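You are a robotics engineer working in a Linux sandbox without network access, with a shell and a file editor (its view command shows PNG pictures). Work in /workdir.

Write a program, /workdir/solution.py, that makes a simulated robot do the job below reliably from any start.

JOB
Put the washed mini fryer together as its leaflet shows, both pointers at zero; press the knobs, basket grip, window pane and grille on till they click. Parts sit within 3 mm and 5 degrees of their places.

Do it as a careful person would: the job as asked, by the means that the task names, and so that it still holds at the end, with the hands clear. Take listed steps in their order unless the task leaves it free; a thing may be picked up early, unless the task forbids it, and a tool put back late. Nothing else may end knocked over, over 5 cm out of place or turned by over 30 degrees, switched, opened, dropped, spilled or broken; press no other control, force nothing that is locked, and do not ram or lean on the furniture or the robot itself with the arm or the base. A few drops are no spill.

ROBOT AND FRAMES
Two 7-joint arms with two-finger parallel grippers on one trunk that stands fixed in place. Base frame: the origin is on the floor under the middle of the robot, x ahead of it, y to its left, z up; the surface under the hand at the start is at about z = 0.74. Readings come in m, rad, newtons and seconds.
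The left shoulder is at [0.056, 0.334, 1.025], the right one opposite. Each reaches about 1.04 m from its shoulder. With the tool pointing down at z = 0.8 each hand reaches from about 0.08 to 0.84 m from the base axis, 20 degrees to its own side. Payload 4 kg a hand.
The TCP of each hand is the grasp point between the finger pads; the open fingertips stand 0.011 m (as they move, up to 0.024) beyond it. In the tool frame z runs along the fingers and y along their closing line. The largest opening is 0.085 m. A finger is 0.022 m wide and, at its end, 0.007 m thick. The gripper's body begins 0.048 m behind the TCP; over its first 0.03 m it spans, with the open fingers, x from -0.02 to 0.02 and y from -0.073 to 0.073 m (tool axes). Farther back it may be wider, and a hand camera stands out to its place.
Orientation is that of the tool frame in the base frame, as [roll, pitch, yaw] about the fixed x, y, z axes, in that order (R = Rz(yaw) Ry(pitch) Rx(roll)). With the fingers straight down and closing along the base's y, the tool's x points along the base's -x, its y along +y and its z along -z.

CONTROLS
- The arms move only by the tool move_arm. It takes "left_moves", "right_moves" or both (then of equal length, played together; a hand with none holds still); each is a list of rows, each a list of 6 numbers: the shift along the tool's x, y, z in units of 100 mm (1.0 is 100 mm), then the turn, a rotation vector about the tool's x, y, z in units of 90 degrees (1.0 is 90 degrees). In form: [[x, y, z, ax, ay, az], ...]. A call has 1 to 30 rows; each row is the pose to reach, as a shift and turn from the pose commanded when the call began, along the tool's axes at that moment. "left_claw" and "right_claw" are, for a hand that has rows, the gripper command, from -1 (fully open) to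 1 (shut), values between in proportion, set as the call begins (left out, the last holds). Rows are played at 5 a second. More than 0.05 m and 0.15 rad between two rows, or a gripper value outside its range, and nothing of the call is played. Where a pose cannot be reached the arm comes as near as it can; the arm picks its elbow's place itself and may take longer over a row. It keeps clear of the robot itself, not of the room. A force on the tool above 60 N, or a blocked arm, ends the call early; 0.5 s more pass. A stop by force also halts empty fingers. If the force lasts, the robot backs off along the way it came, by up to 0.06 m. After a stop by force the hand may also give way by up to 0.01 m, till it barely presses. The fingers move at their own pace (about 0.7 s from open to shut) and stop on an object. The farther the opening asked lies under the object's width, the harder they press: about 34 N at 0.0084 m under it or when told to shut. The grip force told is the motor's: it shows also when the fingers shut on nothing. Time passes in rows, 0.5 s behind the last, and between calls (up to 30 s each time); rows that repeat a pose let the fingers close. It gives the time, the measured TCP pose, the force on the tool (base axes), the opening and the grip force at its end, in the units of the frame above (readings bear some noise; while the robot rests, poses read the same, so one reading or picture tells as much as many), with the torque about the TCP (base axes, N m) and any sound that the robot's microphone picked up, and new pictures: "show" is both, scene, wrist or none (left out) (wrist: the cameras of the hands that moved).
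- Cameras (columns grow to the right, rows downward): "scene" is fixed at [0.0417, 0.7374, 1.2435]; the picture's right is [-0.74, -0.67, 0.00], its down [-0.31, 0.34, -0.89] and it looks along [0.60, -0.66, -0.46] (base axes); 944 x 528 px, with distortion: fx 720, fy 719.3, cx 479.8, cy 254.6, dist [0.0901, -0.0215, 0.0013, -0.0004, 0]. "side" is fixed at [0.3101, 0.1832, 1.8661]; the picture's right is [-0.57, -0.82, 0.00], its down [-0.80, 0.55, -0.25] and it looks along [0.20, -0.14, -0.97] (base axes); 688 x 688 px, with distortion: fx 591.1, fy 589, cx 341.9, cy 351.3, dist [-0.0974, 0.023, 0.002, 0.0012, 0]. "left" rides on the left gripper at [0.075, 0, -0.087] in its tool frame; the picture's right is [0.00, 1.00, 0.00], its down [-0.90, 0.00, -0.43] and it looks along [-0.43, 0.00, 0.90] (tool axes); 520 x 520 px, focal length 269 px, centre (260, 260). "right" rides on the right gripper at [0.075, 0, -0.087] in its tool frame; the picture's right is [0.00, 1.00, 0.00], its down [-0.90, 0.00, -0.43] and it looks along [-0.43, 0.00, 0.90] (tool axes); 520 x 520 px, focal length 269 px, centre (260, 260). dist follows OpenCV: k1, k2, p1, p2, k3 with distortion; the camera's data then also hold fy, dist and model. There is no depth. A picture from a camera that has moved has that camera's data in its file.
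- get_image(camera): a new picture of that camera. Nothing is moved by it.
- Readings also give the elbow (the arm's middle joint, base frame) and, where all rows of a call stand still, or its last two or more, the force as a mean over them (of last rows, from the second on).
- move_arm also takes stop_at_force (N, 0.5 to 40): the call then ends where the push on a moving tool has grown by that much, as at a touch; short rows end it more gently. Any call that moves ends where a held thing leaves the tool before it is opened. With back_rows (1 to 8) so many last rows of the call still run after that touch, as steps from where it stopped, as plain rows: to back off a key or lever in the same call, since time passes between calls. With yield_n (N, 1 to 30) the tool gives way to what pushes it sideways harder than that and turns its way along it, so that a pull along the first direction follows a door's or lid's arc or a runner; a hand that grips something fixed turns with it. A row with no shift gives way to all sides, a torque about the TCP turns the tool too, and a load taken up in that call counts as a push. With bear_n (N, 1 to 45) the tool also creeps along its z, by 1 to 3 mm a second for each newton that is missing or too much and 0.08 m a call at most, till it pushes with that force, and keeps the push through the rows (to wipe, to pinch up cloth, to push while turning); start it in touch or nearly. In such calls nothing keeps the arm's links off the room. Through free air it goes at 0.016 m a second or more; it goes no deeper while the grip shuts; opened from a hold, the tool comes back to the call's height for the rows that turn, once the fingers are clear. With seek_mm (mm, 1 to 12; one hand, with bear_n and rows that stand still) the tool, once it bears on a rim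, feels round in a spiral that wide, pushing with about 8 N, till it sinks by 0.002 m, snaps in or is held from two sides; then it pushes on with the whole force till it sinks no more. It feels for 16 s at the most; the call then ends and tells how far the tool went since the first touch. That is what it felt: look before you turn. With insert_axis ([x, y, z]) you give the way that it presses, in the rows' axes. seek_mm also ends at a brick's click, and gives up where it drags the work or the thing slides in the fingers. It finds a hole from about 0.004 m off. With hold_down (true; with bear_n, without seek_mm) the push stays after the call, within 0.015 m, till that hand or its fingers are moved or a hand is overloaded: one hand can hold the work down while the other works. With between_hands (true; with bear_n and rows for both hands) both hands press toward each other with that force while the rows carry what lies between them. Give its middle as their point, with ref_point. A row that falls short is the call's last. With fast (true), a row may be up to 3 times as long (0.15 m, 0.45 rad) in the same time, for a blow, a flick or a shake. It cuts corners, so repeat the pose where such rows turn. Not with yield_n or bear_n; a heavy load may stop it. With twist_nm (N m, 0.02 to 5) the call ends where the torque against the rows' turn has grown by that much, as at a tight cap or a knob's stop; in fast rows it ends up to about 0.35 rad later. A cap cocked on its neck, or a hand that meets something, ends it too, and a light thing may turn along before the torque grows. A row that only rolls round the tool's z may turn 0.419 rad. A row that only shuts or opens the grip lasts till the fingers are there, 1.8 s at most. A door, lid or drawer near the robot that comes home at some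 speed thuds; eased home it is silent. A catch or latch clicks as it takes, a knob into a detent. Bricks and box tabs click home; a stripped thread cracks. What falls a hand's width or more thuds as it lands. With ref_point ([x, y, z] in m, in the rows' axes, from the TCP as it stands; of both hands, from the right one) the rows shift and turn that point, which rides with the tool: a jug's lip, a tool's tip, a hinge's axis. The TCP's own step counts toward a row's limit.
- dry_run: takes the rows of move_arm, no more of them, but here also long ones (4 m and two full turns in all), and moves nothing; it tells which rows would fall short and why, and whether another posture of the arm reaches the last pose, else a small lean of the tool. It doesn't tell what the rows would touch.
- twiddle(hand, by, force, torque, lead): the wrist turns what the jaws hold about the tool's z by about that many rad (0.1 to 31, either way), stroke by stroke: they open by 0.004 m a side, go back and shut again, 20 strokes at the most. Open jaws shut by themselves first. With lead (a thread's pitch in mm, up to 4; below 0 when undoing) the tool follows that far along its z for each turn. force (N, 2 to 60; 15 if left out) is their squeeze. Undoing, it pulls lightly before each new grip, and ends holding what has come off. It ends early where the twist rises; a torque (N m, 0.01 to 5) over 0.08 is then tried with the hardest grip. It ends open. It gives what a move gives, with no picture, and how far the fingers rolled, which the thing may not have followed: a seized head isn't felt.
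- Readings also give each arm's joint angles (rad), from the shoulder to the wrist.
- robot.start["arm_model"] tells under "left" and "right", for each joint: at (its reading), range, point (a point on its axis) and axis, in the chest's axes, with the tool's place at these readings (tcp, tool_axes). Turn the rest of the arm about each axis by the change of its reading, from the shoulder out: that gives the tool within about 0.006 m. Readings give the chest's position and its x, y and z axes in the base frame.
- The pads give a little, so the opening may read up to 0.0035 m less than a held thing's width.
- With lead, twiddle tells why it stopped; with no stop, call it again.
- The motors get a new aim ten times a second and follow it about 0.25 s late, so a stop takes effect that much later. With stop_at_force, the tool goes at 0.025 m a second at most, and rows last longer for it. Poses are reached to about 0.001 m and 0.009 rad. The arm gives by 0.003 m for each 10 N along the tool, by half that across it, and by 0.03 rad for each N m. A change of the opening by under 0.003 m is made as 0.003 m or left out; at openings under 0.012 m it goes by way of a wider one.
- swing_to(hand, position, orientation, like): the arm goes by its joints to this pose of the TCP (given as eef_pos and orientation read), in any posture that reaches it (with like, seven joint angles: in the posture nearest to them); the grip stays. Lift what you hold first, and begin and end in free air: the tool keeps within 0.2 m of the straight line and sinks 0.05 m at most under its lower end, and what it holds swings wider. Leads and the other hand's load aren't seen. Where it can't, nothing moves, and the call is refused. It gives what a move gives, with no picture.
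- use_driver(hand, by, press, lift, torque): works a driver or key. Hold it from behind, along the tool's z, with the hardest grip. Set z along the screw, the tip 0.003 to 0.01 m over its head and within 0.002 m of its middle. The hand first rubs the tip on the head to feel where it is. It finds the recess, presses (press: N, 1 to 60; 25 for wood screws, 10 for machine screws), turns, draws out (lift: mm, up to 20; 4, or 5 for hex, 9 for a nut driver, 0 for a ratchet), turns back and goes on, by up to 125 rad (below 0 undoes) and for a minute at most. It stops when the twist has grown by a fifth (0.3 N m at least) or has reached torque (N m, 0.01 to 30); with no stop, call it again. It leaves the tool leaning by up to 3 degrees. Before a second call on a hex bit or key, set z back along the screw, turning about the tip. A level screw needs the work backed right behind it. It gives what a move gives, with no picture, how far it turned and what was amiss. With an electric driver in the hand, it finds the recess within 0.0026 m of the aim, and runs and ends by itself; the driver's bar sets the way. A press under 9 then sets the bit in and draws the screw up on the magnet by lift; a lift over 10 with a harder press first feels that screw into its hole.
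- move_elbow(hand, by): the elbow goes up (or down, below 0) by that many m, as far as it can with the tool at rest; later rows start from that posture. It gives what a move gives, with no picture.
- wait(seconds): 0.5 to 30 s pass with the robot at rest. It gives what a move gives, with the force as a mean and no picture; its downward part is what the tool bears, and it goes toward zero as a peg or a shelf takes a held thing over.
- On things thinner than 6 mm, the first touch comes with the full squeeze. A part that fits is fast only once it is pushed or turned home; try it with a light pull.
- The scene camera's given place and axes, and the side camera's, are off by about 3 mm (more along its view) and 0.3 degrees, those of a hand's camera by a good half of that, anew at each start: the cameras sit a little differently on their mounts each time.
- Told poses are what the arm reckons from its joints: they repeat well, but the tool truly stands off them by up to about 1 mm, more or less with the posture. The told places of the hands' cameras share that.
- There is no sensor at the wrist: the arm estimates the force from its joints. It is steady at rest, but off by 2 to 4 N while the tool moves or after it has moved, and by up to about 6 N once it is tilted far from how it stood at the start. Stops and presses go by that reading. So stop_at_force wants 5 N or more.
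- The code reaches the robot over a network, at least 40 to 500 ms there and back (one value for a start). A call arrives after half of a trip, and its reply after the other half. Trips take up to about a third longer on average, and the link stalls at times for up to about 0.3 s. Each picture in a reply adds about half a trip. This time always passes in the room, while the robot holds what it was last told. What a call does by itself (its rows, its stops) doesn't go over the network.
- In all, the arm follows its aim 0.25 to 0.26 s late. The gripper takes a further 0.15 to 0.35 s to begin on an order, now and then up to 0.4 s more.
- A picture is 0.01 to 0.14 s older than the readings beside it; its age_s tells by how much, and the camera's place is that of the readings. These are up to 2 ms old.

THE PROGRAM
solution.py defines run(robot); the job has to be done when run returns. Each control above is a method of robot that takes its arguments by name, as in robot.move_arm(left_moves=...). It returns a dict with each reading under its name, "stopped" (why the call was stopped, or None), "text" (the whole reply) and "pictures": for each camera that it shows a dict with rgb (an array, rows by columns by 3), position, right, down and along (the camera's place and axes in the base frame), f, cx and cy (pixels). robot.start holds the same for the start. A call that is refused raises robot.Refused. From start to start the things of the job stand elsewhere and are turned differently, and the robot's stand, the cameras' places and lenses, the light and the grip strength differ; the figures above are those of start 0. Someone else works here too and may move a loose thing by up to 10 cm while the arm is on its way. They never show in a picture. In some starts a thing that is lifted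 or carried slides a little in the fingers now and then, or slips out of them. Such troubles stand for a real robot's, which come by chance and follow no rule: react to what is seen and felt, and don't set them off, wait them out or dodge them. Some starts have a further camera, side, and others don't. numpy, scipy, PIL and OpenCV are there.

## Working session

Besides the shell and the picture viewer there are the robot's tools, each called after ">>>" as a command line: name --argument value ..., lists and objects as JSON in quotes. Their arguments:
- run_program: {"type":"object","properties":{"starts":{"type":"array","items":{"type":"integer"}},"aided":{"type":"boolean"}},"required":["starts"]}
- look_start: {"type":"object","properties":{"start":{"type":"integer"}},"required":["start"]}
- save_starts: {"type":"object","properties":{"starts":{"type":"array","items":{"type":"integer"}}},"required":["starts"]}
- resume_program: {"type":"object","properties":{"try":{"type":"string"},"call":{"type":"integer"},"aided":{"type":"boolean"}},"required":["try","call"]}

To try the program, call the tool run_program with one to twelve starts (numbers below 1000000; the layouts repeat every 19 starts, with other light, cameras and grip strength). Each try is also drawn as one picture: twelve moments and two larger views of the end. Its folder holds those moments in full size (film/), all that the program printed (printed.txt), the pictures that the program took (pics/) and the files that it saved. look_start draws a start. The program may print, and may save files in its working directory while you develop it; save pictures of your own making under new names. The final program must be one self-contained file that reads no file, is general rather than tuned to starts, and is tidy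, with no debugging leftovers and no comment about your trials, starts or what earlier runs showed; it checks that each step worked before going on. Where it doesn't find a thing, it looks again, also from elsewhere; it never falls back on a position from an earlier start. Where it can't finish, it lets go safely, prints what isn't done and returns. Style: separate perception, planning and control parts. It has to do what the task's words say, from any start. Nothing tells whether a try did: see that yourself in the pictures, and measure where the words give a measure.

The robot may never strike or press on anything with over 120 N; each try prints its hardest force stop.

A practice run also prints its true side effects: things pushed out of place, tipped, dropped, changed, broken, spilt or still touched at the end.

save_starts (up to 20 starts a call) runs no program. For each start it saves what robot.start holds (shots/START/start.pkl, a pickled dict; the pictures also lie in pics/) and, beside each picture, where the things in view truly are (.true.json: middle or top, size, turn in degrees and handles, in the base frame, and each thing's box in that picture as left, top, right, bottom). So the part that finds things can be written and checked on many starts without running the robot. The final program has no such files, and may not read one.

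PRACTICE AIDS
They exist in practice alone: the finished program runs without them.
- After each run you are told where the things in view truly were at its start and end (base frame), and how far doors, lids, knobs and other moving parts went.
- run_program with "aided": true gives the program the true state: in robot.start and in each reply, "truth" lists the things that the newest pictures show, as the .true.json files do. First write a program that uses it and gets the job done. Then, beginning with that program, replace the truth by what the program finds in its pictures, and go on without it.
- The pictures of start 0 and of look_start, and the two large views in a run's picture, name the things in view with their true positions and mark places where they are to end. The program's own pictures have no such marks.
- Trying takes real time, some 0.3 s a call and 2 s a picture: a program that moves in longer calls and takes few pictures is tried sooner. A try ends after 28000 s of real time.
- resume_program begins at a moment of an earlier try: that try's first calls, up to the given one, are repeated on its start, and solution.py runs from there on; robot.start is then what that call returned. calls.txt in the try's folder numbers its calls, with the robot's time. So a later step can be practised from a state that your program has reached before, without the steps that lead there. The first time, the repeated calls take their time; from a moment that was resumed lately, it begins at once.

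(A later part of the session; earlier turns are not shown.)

```bash
cd /workdir && cat src/50_job.py src/90_dev.py
```

```text
# ======================================================================================
# The job
# ======================================================================================

TRIES = 6
CLICK_FORCE = 30.0
CRUISE = 0.97           # an empty hand crosses the table at least this high
SURVEY = ((0.52, 0.25), (0.76, 0.26), (0.66, -0.05), (0.78, -0.33), (0.54, -0.32))


class Assembly:
    def __init__(self, robot):
        self.driver = Driver(robot)
        self.arms = {hand: Arm(hand, robot.start) for hand in HANDS}
        self.mounts = {}
        self.parts = fryer_parts()
        self.things = self.parts + [Part('leaflet', 'leaflet')]
        self.hold = None

    # ---- getting about ----

    def travel(self, hand, goal, gap=WIDEST, alone=True):
        if alone:
            self.park(HANDS[hand == 'left'])
        start = self.driver.aims[hand]
        far = np.linalg.norm((goal - start)[:2, 3]) > 0.15
        points = hand_points(max(gap, self.driver.gap(hand)))
        route = plan_route(Room(self.things), [(self.arms[hand], np.eye(4))], start, goal, points,
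                           lowest=CRUISE if far else 0.0)
        if not self.driver.move({hand: route}, gap=gap):
            raise Setback(f'the {hand} arm was stopped on its way')

    def park(self, hand):
        arm = self.arms[hand]
        if apart(self.driver.aims[hand], arm.home)[0] > 0.02:
            self.travel(hand, arm.home, alone=False)
        if np.linalg.norm(self.driver.readings[hand + '_elbow'] - arm.elbow(arm.home)) > 0.09:
            self.driver.swing(hand, arm.home, arm.joints(arm.home))

    def rise(self, hands, height):
        paths = {}
        for hand in hands:
            top = raised(self.driver.aims[hand], height)
            paths[hand] = [frame(self.arms[hand].drawn_in(top)) @ top]
        self.driver.move(paths)

    def lower(self, goals):
        """Go down slowly; how far above the goal a touch has ended it."""
        for _ in range(3):
            before = min(self.driver.pose(hand)[2, 3] for hand in goals)
            if self.driver.move({hand: [goal] for hand, goal in goals.items()}, step=0.004, touch=7):
                return 0.0
            if before - min(self.driver.pose(hand)[2, 3] for hand in goals) < 0.001:
                break
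            if max(self.driver.pose(hand)[2, 3] - goal[2, 3] for hand, goal in goals.items()) < 0.005:
                break
        return max(self.driver.pose(hand)[2, 3] - goal[2, 3] for hand, goal in goals.items())

    # ---- looking ----

    def look(self, hand):
        picture = Picture(self.driver.photograph(hand), self.mounts[hand], self.driver.gap(hand))
        self.driver.aims[hand] = picture.tool
        return picture

    def look_at(self, target, distance, avoid=()):
        view = plan_view(Room(self.things), self.arms, np.array(target), distance, avoid=avoid)
        if view is None:
            return None
        self.travel(*view)
        return self.look(view[0])

    def prepare(self):
        for hand, arm in self.arms.items():
            self.driver.swing(hand, arm.home, arm.joints(arm.home))
        for hand in HANDS:
            self.mounts[hand] = calibrate_mount(self.driver.photograph(hand))

    def survey(self, wanted, distance=0.38):
        """Look over the whole table for the wanted things; those that weren't found are returned."""
        pictures = [self.look_at((x, y, TABLE), distance) for x, y in SURVEY]
        missing = []
        for part in wanted:
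            sighting = find_anywhere(part, [p for p in pictures if p], self.things)
            if sighting:
                part.pose = sighting.pose
            else:
                missing.append(part)
        return missing

    def locate(self, part):
        """Measure the part's pose from close by, looking farther afield if it isn't where it was."""
        for distance in (0.38, None):
            if part.pose is not None:
                views = []
                for zoom in (1.0, 1.3):
                    size = np.ptp(part.kind.corners, axis=0)
                    middle = carry(part.pose, (*part.kind.corners.mean(axis=0)[:2], 0.8 * size[2]))
                    picture = self.look_at(middle, zoom * max(0.19, 1.2 * size[:2].max()), avoid=views)
                    sighting = picture and find_near(part, picture, part.pose, self.things)
                    if sighting:
                        part.pose = sighting.pose
                        self.recheck_host(part, [picture]) if part.pose[2, 3] > TABLE + 0.025 else None
                        return
                    views += [picture.tool] if picture else []
            if distance:
                self.survey([part], distance)
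        raise RuntimeError(f'the {part.name} was not found')

    def recheck_host(self, part, pictures):
        sighting = follow(part.host, pictures, part.host.pose, self.things)
        if sighting:
            part.host.pose = sighting.pose
        return sighting

    # ---- handling ----

    def take(self, hold):
        part = hold.part
        tips = carry(hold.tools[0], finger_points(hold.grasp.opening))[:, 2].min()
        hover = part.kind.height - tips + 0.03
        for hand, tool in hold.at(raised(part.pose, hover)).items():
            self.travel(hand, tool, hold.grasp.opening, alone=len(hold.hands) == 1)
        sighting = follow(part, [self.look(hand) for hand in hold.hands], part.pose, self.things)
        if not sighting:
            raise Setback(f'the {part.name} has moved')
        part.pose = sighting.pose
        self.driver.move({hand: [tool] for hand, tool in hold.at(raised(part.pose, hover - 0.02)).items()})
        if self.lower(hold.at(part.pose)) > 0.002:
            raise Setback(f'the fingers met something above the {part.name}')
        self.driver.grip(hold.hands, 0)
        self.hold, hold.origin = hold, part.pose
        self.check_grip()
        [self.look(hand) for hand in hold.hands]

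    def check_grip(self):
        hold = self.hold
        hand = hold.hands[0]
        if any(abs(self.driver.gap(hand) - hold.grasp.width) > 0.004 for hand in hold.hands):
            raise Setback(f'the {hold.part.name} is not in the fingers')
        hold.part.pose = self.driver.pose(hand) @ inverse(hold.tools[0])

    def regauge(self, pictures):
        hold = self.hold
        sighting = find_near(hold.part, pictures, hold.part.pose, self.things, 0.03)
        if sighting and (apart(sighting.pose, hold.part.pose)[0] > 0.002 or apart(sighting.pose, hold.part.pose)[1] > 2):
            print('slid', hold.part.name, np.round((sighting.pose-hold.part.pose)[:3,3]*1e3), round(yaw_of(sighting.pose)-yaw_of(hold.part.pose)))
            hold.tools = tuple(inverse(sighting.pose) @ picture.tool for picture in pictures)
            self.check_grip()

    def convey(self, pose, sag=0.0):
        """Carry the held part to this pose."""
        hold = self.hold
        self.rise(hold.hands, 0.025)
        self.check_grip()
        into_tool = inverse(hold.tools[0])
        carriers = [(self.arms[hand], into_tool @ tool) for hand, tool in zip(hold.hands, hold.tools)]
        points = np.vstack([carry(into_tool, hold.part.kind.underside - UP * sag)]
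                           + [carry(offset, hand_points(hold.grasp.width)) for _, offset in carriers])
        room = Room([thing for thing in self.things if thing is not hold.part])
        route = plan_route(room, carriers, self.driver.aims[hold.hands[0]], pose @ hold.tools[0], points)
        arrived = self.driver.move({hand: [tool @ offset for tool in route]
                                    for hand, (_, offset) in zip(hold.hands, carriers)}, step=0.03)
        self.check_grip()
        if not arrived:
            raise Setback(f'the {hold.part.name} was stopped on its way')

    def release(self):
        hold, self.hold = self.hold, None
        spare = max(0.006, 0.4 * (hold.grasp.opening - hold.grasp.width))
        self.driver.grip(hold.hands, hold.grasp.width + spare)
        self.rise(hold.hands, 0.055)

    def set_down(self, pose, sag=0.0):
        self.convey(raised(pose, 0.03 + sag), sag)
        self.lower(self.hold.at(raised(pose, -0.002)))
        self.check_grip()
        part = self.hold.part
        self.release()
        part.pose = pose

    def nearest_seat(self, part):
        return min(part.seats(), key=lambda seat: apart(seat, part.pose)[1])

    def height_over(self, seat):
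        self.check_grip()
        return self.hold.part.pose[2, 3] - seat[2, 3]

    def insert(self):
        hold = self.hold
        part, hand = hold.part, hold.hands[0]
        entry, slack = part.kind.entry * MM, part.kind.slack * MM
        self.convey(raised(hold.goal, entry + 0.012))
        self.driver.snapped = False
        for _ in range(3):
            pictures = [self.look(hand) for hand in hold.hands]
            self.check_grip()
            self.regauge(pictures)
            self.recheck_host(part, pictures)
            seat = self.nearest_seat(part)
            self.driver.move({hand: [tool] for hand, tool in hold.at(raised(seat, entry + 0.004)).items()})
            self.lower(hold.at(raised(seat, -0.003)))
            if len(hold.hands) == 1 and self.height_over(seat) > slack:
                self.driver.bear(hand, 8)
                if self.height_over(seat) > slack:
                    self.driver.bear(hand, 8, seek=3)
            if self.height_over(seat) <= slack:
                break
            self.driver.move({hand: [tool] for hand, tool in hold.at(raised(seat, entry + 0.016)).items()})
        else:
            raise Setback(f'the {part.name} does not go in')
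        if part.kind.press:
            self.push_home(part, hand)
        self.release()
        part.pose = seat

    def push_home(self, part, hand):
        if not self.driver.snapped:
            for force in (0.75 * CLICK_FORCE, CLICK_FORCE):
                if not self.driver.snapped:
                    self.driver.bear(hand, force)
            self.driver.bear(hand, 5)
        part.clicked = self.driver.snapped

    def press(self, part):
        """Press a part that lies on its seat with the fingertips."""
        plan = plan_press(self.things, self.arms, part)
        if plan is None:
            raise Setback(f'the {part.name} cannot be pressed')
        hand, gap, tool = plan
        self.travel(hand, raised(tool, 0.02), gap)
        self.driver.snapped = False
        self.lower({hand: raised(tool, -0.003)})
        self.push_home(part, hand)
        self.rise([hand], 0.04)

    def rake(self, part):
        plan = plan_rake(self.things, self.arms, part)
        if plan is None:
            raise Setback(f'the {part.name} is out of reach')
        hand, gap, start, end = plan
        self.travel(hand, raised(start, 0.03), gap)
        if self.lower({hand: start}) < 0.003:
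            self.driver.move({hand: [end, between(end, start, 0.1)]}, step=0.012)
            part.pose = frame(0.85 * (end - start)[:3, 3]) @ part.pose
        self.rise([hand], 0.04)

    def bring(self, part):
        """Take the part to its seat or, if no grasp allows that, to a better place."""
        hold = plan_hold(self.things, self.arms, part, part.pose, part.seats(), seating=True)
        if hold:
            self.take(hold)
            self.insert()
        elif hold := plan_regrasp(self.things, self.arms, part):
            self.take(hold)
            self.set_down(hold.goal)
        else:
            self.rake(part)

    def put_back(self):
        """Lay what is still in the fingers back where it was taken from."""
        hold = self.hold
        kept = [(hand, tool) for hand, tool in zip(hold.hands, hold.tools) if self.driver.gap(hand) > 0.004]
        lost = [hand for hand in hold.hands if hand not in dict(kept)]
        if not kept:
            self.hold = None
            hold.part.pose = level(*hold.part.pose[:2, 3], TABLE, yaw_of(hold.part.pose))
            return
        hold.hands, hold.tools = zip(*kept)
        for hand in lost:
            self.rise([hand], 0.03)
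            self.park(hand)
        self.set_down(hold.origin, 0.085 if lost else 0.0)

    def recover(self):
        """Put down what is still held and lift the hands clear."""
        if self.hold:
            self.put_back()
        for hand in HANDS:
            if self.driver.pose(hand)[2, 3] < CRUISE:
                self.rise([hand], 0.04)

    def is_seated(self, part):
        distance, angle = apart(self.nearest_seat(part), part.pose)
        return distance < 0.003 and angle < 4

    def fit(self, part):
        for _ in range(TRIES):
            try:
                self.locate(part)
                if not self.is_seated(part):
                    self.bring(part)
                elif part.kind.press and not part.clicked:
                    self.press(part)
                else:
                    part.fitted = True
                    return True
            except Setback as setback:
                print(f'{setback}; trying again')
                self.recover()
        return False

    def run(self):
        self.prepare()
        self.survey(self.things)
        self.locate(self.parts[0])
        for part in self.parts[1:]:
            if not self.fit(part):
                break
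        for hand in HANDS:
            self.park(hand)
        left = [part.name for part in self.parts if not part.fitted]
        print('Not done: ' + ', '.join(left) if left else 'The fryer is put together.')


def run(robot):
    Assembly(robot).run()

# ---------------- development overlay ----------------
import pickle, sys, traceback, time
LOG=open('log.txt','w'); SHOTS=[]; CTX=[]
def say(*a): print(*a,file=LOG,flush=True)
def P3(M): return '(%.4f %.4f %.4f y%.1f t%.1f)'%(*M[:3,3],yaw_of(M),tilt_of(M))
def stack(): 
    f=sys._getframe(2); n=[]
    while f:
        if f.f_code.co_name not in('call','move','<listcomp>','<module>','run','wrap','photograph','look','_call','_photo') and 'solution' in f.f_code.co_filename: n.append(f.f_code.co_name)
        f=f.f_back
    return '<'.join(n[:3])
_c=Driver.call
def _call(s,control,**kw):
    st=_c(s,control,**kw); L=s.readings; s.n=getattr(s,'n',0)+1
    hs=[h for h in HANDS if h+'_moves' in kw or kw.get('hand')==h]
    say(s.n,'%.0f'%L['time_s'],stack(),{k:v for k,v in kw.items() if k in('stop_at_force','bear_n','seek_mm')} or '',*['%s %s n%d F%s g%.1f/%.0f'%(h[0],np.round(L[h+'_eef_pos'],4).tolist(),len(kw.get(h+'_moves',[])),L[h+'_contact_force'],L[h+'_finger_gap']*1e3,L[h+'_grip_force']) for h in hs],'STOP '+st.replace('the force on the tool changed by as much as was asked','touch').replace('stopped in row','')[:200] if st else '','HEARD '+str(L['heard']) if L.get('heard') else '')
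    return st
Driver.call=_call
def _photo(s,hand):
    r=s.robot.get_image(camera=hand); s.n=getattr(s,'n',0)+1; raw=dict(r['pictures'][hand]); raw['truth']=r.get('truth') or []; raw['n']=s.n
    A=ASM[0]; cur=CTX[-1] if CTX else None
    told=frame(raw['position'],np.column_stack([raw['right'],raw['down'],raw['along']]))@inverse(frame((0.075,0,-0.0872),CAMERA_AXES))
    SHOTS.append(dict({k:v for k,v in raw.items() if k!='rgb'},hand=hand,gap=s.gap(hand),why=stack(),part=cur,tool=s.pose(hand),aim=s.aims[hand],poses={p.name:(None if p.pose is None else p.pose.copy(),p.fitted) for p in A.things},hold=A.hold and (A.hold.part.name,A.hold.hands,A.hold.tools)))
    t=[(x['centre'],x['yaw']+90,x['tilt']) for x in raw['truth'] if cur and x['name']==TRUE_NAMES[next(p for p in A.things if p.name==cur).kind_name]]
    say(s.n,'PIC',hand[0],stack(),'told-aim',np.round((told-s.aims[hand])[:3,3]*1e3,1),'true',*t, 'held '+P3(told@inverse(A.hold.tools[A.hold.hands.index(hand)])) if A.hold and hand in A.hold.hands else '')
    return raw
Driver.photograph=_photo
_fit=Assembly.fit
def wrap(s,part):
    CTX.append(part.name); say('=====',part.name,'cpu %.0f wall %.0f'%(time.process_time(),time.time()-T0)); return _fit(s,part)
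Assembly.fit=wrap
_take=Assembly.take
def take(s,hold):
    sp,le=spin_and_lean(hold.part.pose@hold.tools[0]); say('  TAKE',hold.hands,'spin %.0f'%sp,'lean',np.round(le),'w',hold.grasp.width,P3(hold.part.pose),'->',P3(hold.goal)); return _take(s,hold)
Assembly.take=take
_init=Setback.__init__
def init(s,msg): say('  SETBACK',msg); _init(s,msg)
Setback.__init__=init
ASM=[]; T0=time.time()
def run(robot):
    A=Assembly(robot); ASM.append(A)
    try: A.run()
    except Exception: say(traceback.format_exc()); print(traceback.format_exc()[-150:])
    finally: pickle.dump(SHOTS,open('shots.pkl','wb')); say('END cpu %.0f wall %.0f'%(time.process_time(),time.time()-T0))
```

```bash
cd /workdir && cat dev/vis.py dev/models.py dev/data.py dev/sum.sh dev/mont.py; ls runs; ls v | tail -30
```

```text
import sys; sys.path.insert(0,'/workdir/dev')
from data import *; from mont import mont
import time
def build(files=('00_geometry','10_parts','15_shapes','16_models','20_perception')):
    src=''.join(open(f'/workdir/src/{f}.py').read() for f in files if os.path.exists(f'/workdir/src/{f}.py'))
    open('/workdir/dev/_v%d.py'%os.getpid(),'w').write(src); fn='/workdir/dev/_v%d.py'%os.getpid()
    import linecache; linecache.getlines(fn); c=linecache.cache[fn]; linecache.cache[fn]=(c[0],None,c[2],c[3]); os.remove(fn)
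    exec(compile(src,fn,'exec'),globals())
build()
def overlay(pic,items,zoom=2,box=None,gamma=0.7,mask=False,size=None):
    """items: (shape,pose,others). green found, red not"""
    P=[]
    for shape,pose,others in items:
        pts,tan,tones,w,_=edges_in_view(shape,pose,pic,others)
        if len(pts)==0: continue
        px,n=pic.outward(carry(pose,pts),tan@pose[:3,:3].T); o,c=pic.nearest_edges(px,n,tones,1.5); P.append((px,n,o,c))
    if box is None:
        a=np.vstack([p[0] for p in P]) if P else np.array([[0,0],[520,520]]); lo=np.maximum(a.min(0)-14,0).astype(int); hi=np.minimum(a.max(0)+14,520).astype(int); box=(*lo,*hi)
    x0,y0,x1,y1=box
    if size: zoom=min(size/(x1-x0),size/(y1-y0))
    im=(255*(pic.rgb/255)**gamma).astype(np.uint8)
    if mask: im[pic.masked>0,2]=160
    im=cv2.resize(im[y0:y1,x0:x1],None,fx=zoom,fy=zoom,interpolation=cv2.INTER_CUBIC)
    for px,n,o,c in P:
        for p,oo,cc in zip(px,o,c):
            q=((p-(x0,y0)+0.5)*zoom-0.5)*16
            cv2.circle(im,(int(q[0]),int(q[1])),16,(0,255,0) if cc/(1+oo**4)>0.5 else (255,0,0),-1,cv2.LINE_AA,4)
    return im

def fit_params(make,P,free,groups,iters=4,psig=1.0,reach=2.0,verbose=True,first=(4,3,2,2,1.5,1.5)):
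    """groups: dicts pics, pose, prior, spread, others, [pivot]. P dict of params"""
    P=dict(P); P0=dict(P)
    for it in range(iters):
        sh=make(P); D=[]
        for k in free:
            for e in (0.01,-0.01,0.001,-0.001):
                s2=make({**P,k:P[k]+e})
                if len(s2.points)==len(sh.points) and abs(s2.points-sh.points).max()<abs(e)*MM*6: break
            else: print('no deriv',k); s2=sh
            D.append((s2.points-sh.points)/e)
        D=np.array(D); n=len(free); H=np.eye(n)/psig**2*len(groups)**.5; g=np.array([P0[k]-P[k] for k in free])/psig**2*len(groups)**.5; sup=[]
        index={tuple(p):i for i,p in enumerate(np.hstack([sh.points,abs(sh.tangents)]))}
        for G in groups:
            piv=G.get('pivot',G['prior'])
            s=refine(sh,G['pics'],G['pose'],G['prior'],G['spread'],G.get('others',()),first if it==0 else (2,1.5,1.5),piv); G['pose']=pose=s.pose; G['support']=s.support; G['seen']=s.seen; sup.append(s.support)
            st=1/(np.array(G['spread'],float)*np.repeat((MM,np.pi/180),3))**2
            moved=inverse(piv)@pose@inverse(G['prior'])@piv; drift=np.concatenate([moved[:3,3],Rotation.from_matrix(moved[:3,:3]).as_rotvec()]); G['drift']=drift*np.repeat((1e3,180/np.pi),3)
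            A=np.zeros((6+n,6+n)); b=np.zeros(6+n); A[:6,:6]=np.diag(st); b[:6]=-st*drift
            for pic in G['pics']:
                pts,tan,tones,w,_=edges_in_view(sh,pose,pic,G.get('others',()))
                if len(pts)<4: continue
                ids=[index[tuple(p)] for p in np.hstack([pts,abs(tan)])]
                placed=carry(pose,pts); px,nr=pic.outward(placed,tan@pose[:3,:3].T); o,c=pic.nearest_edges(px,nr,tones,reach)
                local=carry(inverse(pic.camera),placed); sl=np.column_stack([nr,-np.sum(nr*local[:,:2],1)/local[:,2]]); sw=(sl*pic.focal/local[:,2:])@pic.camera[:3,:3].T
                sp=sw@piv[:3,:3]; rows=np.hstack([sp,np.cross(carry(inverse(piv),placed)-drift[:3],sp),np.einsum('ij,kij->ik',sw@pose[:3,:3],D[:,ids])])
                t=w*c/(1+(o/(0.5*reach))**2); A+=rows.T@(rows*t[:,None]); b+=rows.T@(o*t)
            K=A[6:,:6]@np.linalg.inv(A[:6,:6]); H+=A[6:,6:]-K@A[:6,6:]; g+=b[6:]-K@b[:6]
        d=np.linalg.solve(H,g)*1.3
        for k,x in zip(free,d): P[k]+=x
        if verbose and it in (0,iters-1): print(it,'support %.3f min %.2f'%(np.mean(sup),np.min(sup)),'maxstep %.2f'%abs(d).max())
    print({k:round(float(P[k]),2) for k in P})
    dr=np.array([G['drift'] for G in groups]); print('drift mean',dr.mean(0).round(2),'sd',dr.std(0).round(2))
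    return P

TRUE={'housing':'mini fryer housing','pan':'enamel oil pan','heater':'heating unit','knob':'pointer knob','basket':'small mesh basket','grip':'basket grip','cover':'mini fryer cover','pane':'window pane','pale pad':'grease filter pad','dark pad':'charcoal filter pad','grille':'vent grille','leaflet':'mini fryer leaflet'}
KINDOF={v:k for k,v in TRUE.items()}
def true_pose(t):
    z=t['centre'][2]-t['size'][2]/2
    if abs(z-TABLE)<0.0016: z=TABLE
    P=level(*t['centre'][:2],z,t['yaw']+90)
    return P@frame((-0.0095,0,0)) if t['name']=='mini fryer housing' else P
_M={}
def mounts(run):
    fn=f'/workdir/dev/mounts/{run}.pkl'; os.makedirs('/workdir/dev/mounts',exist_ok=True)
    if run not in _M:
        if os.path.exists(fn): _M[run]=pickle.load(open(fn,'rb'))
        else:
            S=load(run); _M[run]={h:np.mean([m for m in [calibrate_mount(dict(s,rgb=rgb(s))) for s in [s for s in S if s['hand']==h and s['gap']>0.0843][:3]] if m is not None],0) for h in HANDS}
            for m in _M[run].values(): m[:3,:3]=Rotation.from_matrix(m[:3,:3]).as_matrix()
            pickle.dump(_M[run],open(fn,'wb'))
    return _M[run]
def picture(s):
    p=Picture(dict(s,rgb=rgb(s)),mounts(s['run'])[s['hand']],s['gap']); p.s=s; return p
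def truths(s,kind): return [true_pose(t) for t in s['truth'] if t['name']==TRUE[kind] and t['tilt']<8]
RUNS=[os.path.basename(d) for d in sorted(glob.glob('/workdir/runs/01[24]*'))]
NAME={p.kind_name:p.name for p in fryer_parts()}
def crop(pic,pose,size,zoomto=440,gamma=0.6):
    px=pic.pixels(carry(pose,size)); lo=np.maximum(px.min(0)-8,0).astype(int); hi=np.minimum(px.max(0)+8,520).astype(int)
    return overlay(pic,[],box=(*lo,*hi),gamma=gamma,size=zoomto)
from vis import *
from types import SimpleNamespace as NS
def mark(x,y,l,b,r,z,tone): return Block(x,y,l,b,r,z,z,tone)
def housing(p): p=NS(**p); return Shape(4,
    Block(p.x,0,p.l,p.b,p.r,10,p.z,LIGHT,wall=p.w,hole=DARK),Block(p.x,0,p.l0,p.b0,22,0,10),
    Block(p.sx,0,p.sl,p.sb,6,0,p.sz,wall=2),*[Block(p.x,s*p.hy,p.hl,14,3,p.hz-14,p.hz) for s in(-1,1)],Block(p.cx,0,34,p.cb,0,100,p.cz))
def pan(p): p=NS(**p); return Shape(4,Block(0,0,p.l,p.b,p.r,p.z-2,p.z,wall=p.w,hole=DARK),Block(0,0,p.l0,p.b0,16,0,p.z-2,flare=p.fl,wall=2))
def heater(p): p=NS(**p); return Shape(3,
    Block(p.x,0,p.l,p.b,p.r,p.z0,p.z1),mark(p.px,0,p.pl,p.pb,0,p.pz,LIGHT),mark(p.dx,0,p.dd,p.dd,p.dd/2,p.pz,DARK),
    *[mark(x,0,p.sl,p.sb,0,p.sz,LIGHT) for x in (p.s1,p.s2)],*[mark(-58,s*y,56,p.ww,0,p.wz,LIGHT) for y in (p.w1,p.w2) for s in (-1,1)])
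def basket(p): p=NS(**p); return Shape(3,
    mark(p.x,0,p.l+p.w,p.b+p.w,p.r+p.w/2,p.z,LIGHT),mark(p.x,0,p.l-p.w,p.b-p.w,p.r-p.w/2,p.z,DARK),
    Block(p.bx,0,p.bl,p.bb,0,71,p.bz,ANY,crease=ANY),Block(p.lx,0,p.ll,p.lb,0,p.bz,p.lz,ANY,crease=ANY),*[mark(-53,s*p.wy,26,p.ww,0,p.wz,LIGHT) for s in(-1,1)])
def cover(p): p=NS(**p); return Shape(3,
    Block(0,0,p.l,p.b,p.r,p.z0,p.z,ANY,flare=p.fl,crease=LIGHT),mark(p.wx,0,p.wl,p.wb,4,p.wz,DARK),Block(p.hx,0,p.hl,p.hb,p.hr,p.h0,p.h1),
    Block(p.fx,0,p.fl_,p.fb,0,p.f0,p.f1,wall=3))
def pane(p): p=NS(**p); return Shape(2,Block(0,0,p.l,p.b,p.r,p.z0,p.z),mark(0,0,p.gl,p.gb,2.5,p.gz,LIGHT),Block(0,0,36,86,3,0,p.z0))
def pale(p): p=NS(**p); return Shape(2,Block(0,0,p.l,p.b,1,p.z0,p.z,ANY,crease=LIGHT))
def dark(p): p=NS(**p); return Shape(2,Block(0,0,p.l,p.b,1,p.z0,p.z))
def grille(p): p=NS(**p); return Shape(2.5,Block(0,0,p.l,p.b,2,p.z0,p.z,ANY,crease=LIGHT),
    *[mark(r*p.dx,s*(y0+i*p.dy),p.sw,p.sl,1.4,p.sz,DARK) for r in range(-2,3) for s in(-1,1) for y0,n in [(p.y1,3) if r%2 else (p.y0,2)] for i in range(n)])
def knob(p): p=NS(**p); return Shape(1.2,Block(p.x,0,p.d,p.d,p.d/2,p.z0,p.z,flare=p.fl),mark(p.px,0,p.pl,p.pw,0,p.pz,LIGHT))
def grip(p): p=NS(**p); return Shape(2,Block(p.hx,0,p.hl,p.hb,p.hr,p.h0,p.h1),Block(p.x,0,p.l,p.b,p.r,p.z0,p.z1,taper=p.t/20),mark(p.px,0,p.pl,p.pb,0,p.pz,LIGHT))
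MK={'housing':housing,'pan':pan,'heater':heater,'basket':basket,'cover':cover,'pane':pane,'pale pad':pale,'dark pad':dark,'grille':grille,'knob':knob,'grip':grip}
P0={'housing':dict(x=0,l=180,b=150,r=22,z=120,w=3,l0=182,b0=152,sx=122,sl=44,sb=88,sz=74.5,hy=82,hl=84,hz=96,cx=-109,cb=38,cz=124),
'pan':dict(l=188,b=158,r=26,z=91.5,w=10,l0=171,b0=141,fl=0.01),
'heater':dict(x=82,l=52,b=112,r=5,z0=92,z1=126,px=82,pl=46,pb=106,pz=128,dx=96,dd=6,sl=9,sb=102,sz=10,s1=-92,s2=-25,ww=6,wz=5,w1=15,w2=45),
'basket':dict(x=25,l=126,b=110,r=14,w=3,z=57,bx=-77.5,bl=22,bb=26,bz=81,lx=-77.5,ll=13,lb=12,lz=93,wy=10,ww=3.5,wz=78),
'cover':dict(l=185.4,b=155.8,r=26,z0=7,z=20.7,fl=1,wx=-48.2,wl=37.6,wb=87.3,wz=22,hx=0,hl=13,hb=80,hr=4,h0=44,h1=53,fx=51.5,fl_=46,fb=89.5,f0=22,f1=36.6),
'pane':dict(l=50,b=100,r=11,z0=6,z=12,gl=32,gb=82,gz=10),
'pale pad':dict(l=38,b=82,z0=0,z=7),'dark pad':dict(l=38,b=82,z0=0,z=7),
'grille':dict(l=51,b=95,z0=0,z=10.5,dx=8.7,dy=13.5,y0=15.5,y1=11.3,sw=3.6,sl=9.5,sz=10.5),
'knob':dict(x=0,d=23.5,z0=0,z=15.5,fl=1.2,px=-6.5,pl=13,pw=2.3,pz=16.5),
'grip':dict(hx=40,hl=24,hb=22,hr=6,h0=0,h1=17,x=-8,l=88,b=19,r=8,z0=1,z1=15,t=-4,px=13,pl=16,pb=10,pz=17)}
PF='/workdir/dev/params.pkl'
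PAR={**P0,**(pickle.load(open(PF,'rb')) if os.path.exists(PF) else {})}
def groups(kind,runs,SH):
    G=[]
    for r in runs:
        for s in load(r):
            if s['part'] not in (None,NAME[kind],'temperature knob' if kind=='knob' else '') and not (kind=='heater' and 'knob' in s['part']) and not (kind=='cover' and s['part'] in('window pane','grease filter pad')) and not (kind=='housing' and s['part']=='oil pan'): continue
            if s['part'] is None and kind!='housing' and (s['n']+len(G))%2: continue
            T=[t for t in s['truth'] if t['name']==TRUE[kind] and t['tilt']<1]
            if not T: continue
            pic=picture(s)
            for t in T:
                P=true_pose(t); others=[(SH[KINDOF[o['name']]],true_pose(o)) for o in s['truth'] if o is not t and KINDOF.get(o['name']) in SH and o['tilt']<8]
                e=edges_in_view(SH[kind],P,pic,others)
                if e[3].sum()>0.45*e[4] and e[4]>0: G.append(dict(pics=[pic],pose=P,prior=P,spread=(.6,.6,.3 if abs(P[2,3]-TABLE)<1e-6 else .7,.2,.2,.5),others=others))
    return G
if __name__=='__main__':
    out=[]
    for kind in sys.argv[1:]:
        SH={k:MK[k](PAR[k]) for k in MK}
        G=groups(kind,RUNS[4:12],SH); print('##',kind,len(G))
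        PAR[kind]=fit_params(MK[kind],PAR[kind],list(PAR[kind]),G,6,psig=2.5,reach=2.5,first=(3,2,2,1.5)); sh=MK[kind](PAR[kind])
        cur=pickle.load(open(PF,'rb')) if os.path.exists(PF) else {}; cur[kind]=PAR[kind]; pickle.dump(cur,open(PF,'wb'))
        G=[g for g in G if g['pics'][0].s['part'] or kind=='housing']
        for g in [G[i] for i in np.linspace(0,len(G)-1,5).astype(int)]: out.append(overlay(g['pics'][0],[(sh,g['pose'],g['others'])],size=390))
    mont(out,'/workdir/v/m_%s.png'%sys.argv[1].split()[0],5)
import pickle,glob,cv2,numpy as np,os
def load(run,rgb=True):
    d=run if '/' in run else f'/workdir/runs/{run}'
    S=pickle.load(open(d+'/shots.pkl','rb'))
    F=[f for f in sorted(glob.glob(d+'/pics/*.png'),key=lambda f:int(os.path.basename(f).split('_')[0])) if not os.path.basename(f).startswith('000')]
    if 'rgb' not in S[0]:
        F=F[len(F)-len(S):] if len(F)>len(S) else F
        for s,f in zip(S,F):
            assert s['hand'] in os.path.basename(f),(f,s['hand']); s['file']=f; s['run']=os.path.basename(d)
    return S
def rgb(s):
    return s['rgb'] if 'rgb' in s else cv2.imread(s['file'])[:,:,::-1].copy()
#!/bin/bash
# one short report for each of the last N runs
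for d in $(ls -d /workdir/runs/* | tail -${1:-1}); do echo "## $(basename $d) $(tail -1 $d/log.txt) calls $(wc -l < $d/calls.txt) | $(tail -1 $d/printed.txt | cut -c1-80)"
awk '/^=====/{p=$2" "$3} /SETBACK|Traceback|Error|NOTE/{print "   ",n,p,$0} /^[0-9]/{n=$1} /STOP/ && !/touch/{print "   ",p,$1,$3,substr($0,index($0,"STOP"),110)} /HEARD/ && !/snap/{print "   ",p,$1,$3,substr($0,index($0,"HEARD"))} /seek_mm/{print "   ",p,$1,"seek"} /<press<fit/ && /lower/{print "   ",p,$1,"fingertip press"}' $d/log.txt | cut -c1-200 | head -${2:-12}; done
import sys,pickle,numpy as np,cv2
def mont(ims,out,cols=3,scale=1.0,labels=None):
    ims=[cv2.resize(i,None,fx=scale,fy=scale,interpolation=cv2.INTER_CUBIC if scale>1 else cv2.INTER_AREA) for i in ims]
    h=max(i.shape[0] for i in ims); w=max(i.shape[1] for i in ims)
    rows=(len(ims)+cols-1)//cols
    M=np.zeros((rows*h,cols*w,3),np.uint8)
    for k,i in enumerate(ims):
        i=np.ascontiguousarray(i)
        if labels: cv2.putText(i,str(labels[k]),(4,16),0,0.55,(0,255,0),2)
        M[(k//cols)*h:(k//cols)*h+i.shape[0],(k%cols)*w:(k%cols)*w+i.shape[1]]=i
    cv2.imwrite(out,M[:,:,::-1])
if __name__=='__main__':
    S=pickle.load(open(sys.argv[1],'rb'))
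    idx=eval(sys.argv[2]); cols=int(sys.argv[3]); sc=float(sys.argv[4]); rows=int(sys.argv[5]) if len(sys.argv)>5 else 520
    g=float(sys.argv[6]) if len(sys.argv)>6 else 1.0
    mont([(255*(S[i]['rgb'][:rows]/255.)**g).astype(np.uint8) for i in idx],'/workdir/v/m.png',cols,sc,[f"{i} {S[i]['tag']}" for i in idx])
002_start0
003_start0
004_start0
005_start0
006_start0
007_start0
008_start0
009_start0
010_start0
011_start4
012_start23
012_start27
012_start30
012_start35
013_start30
014_start20
014_start21
014_start22
014_start24
014_start25
014_start26
014_start28
014_start29
014_start31
014_start32
014_start33
014_start34
a.png
b.png
m.png
m_housing.png
m_knob.png
```

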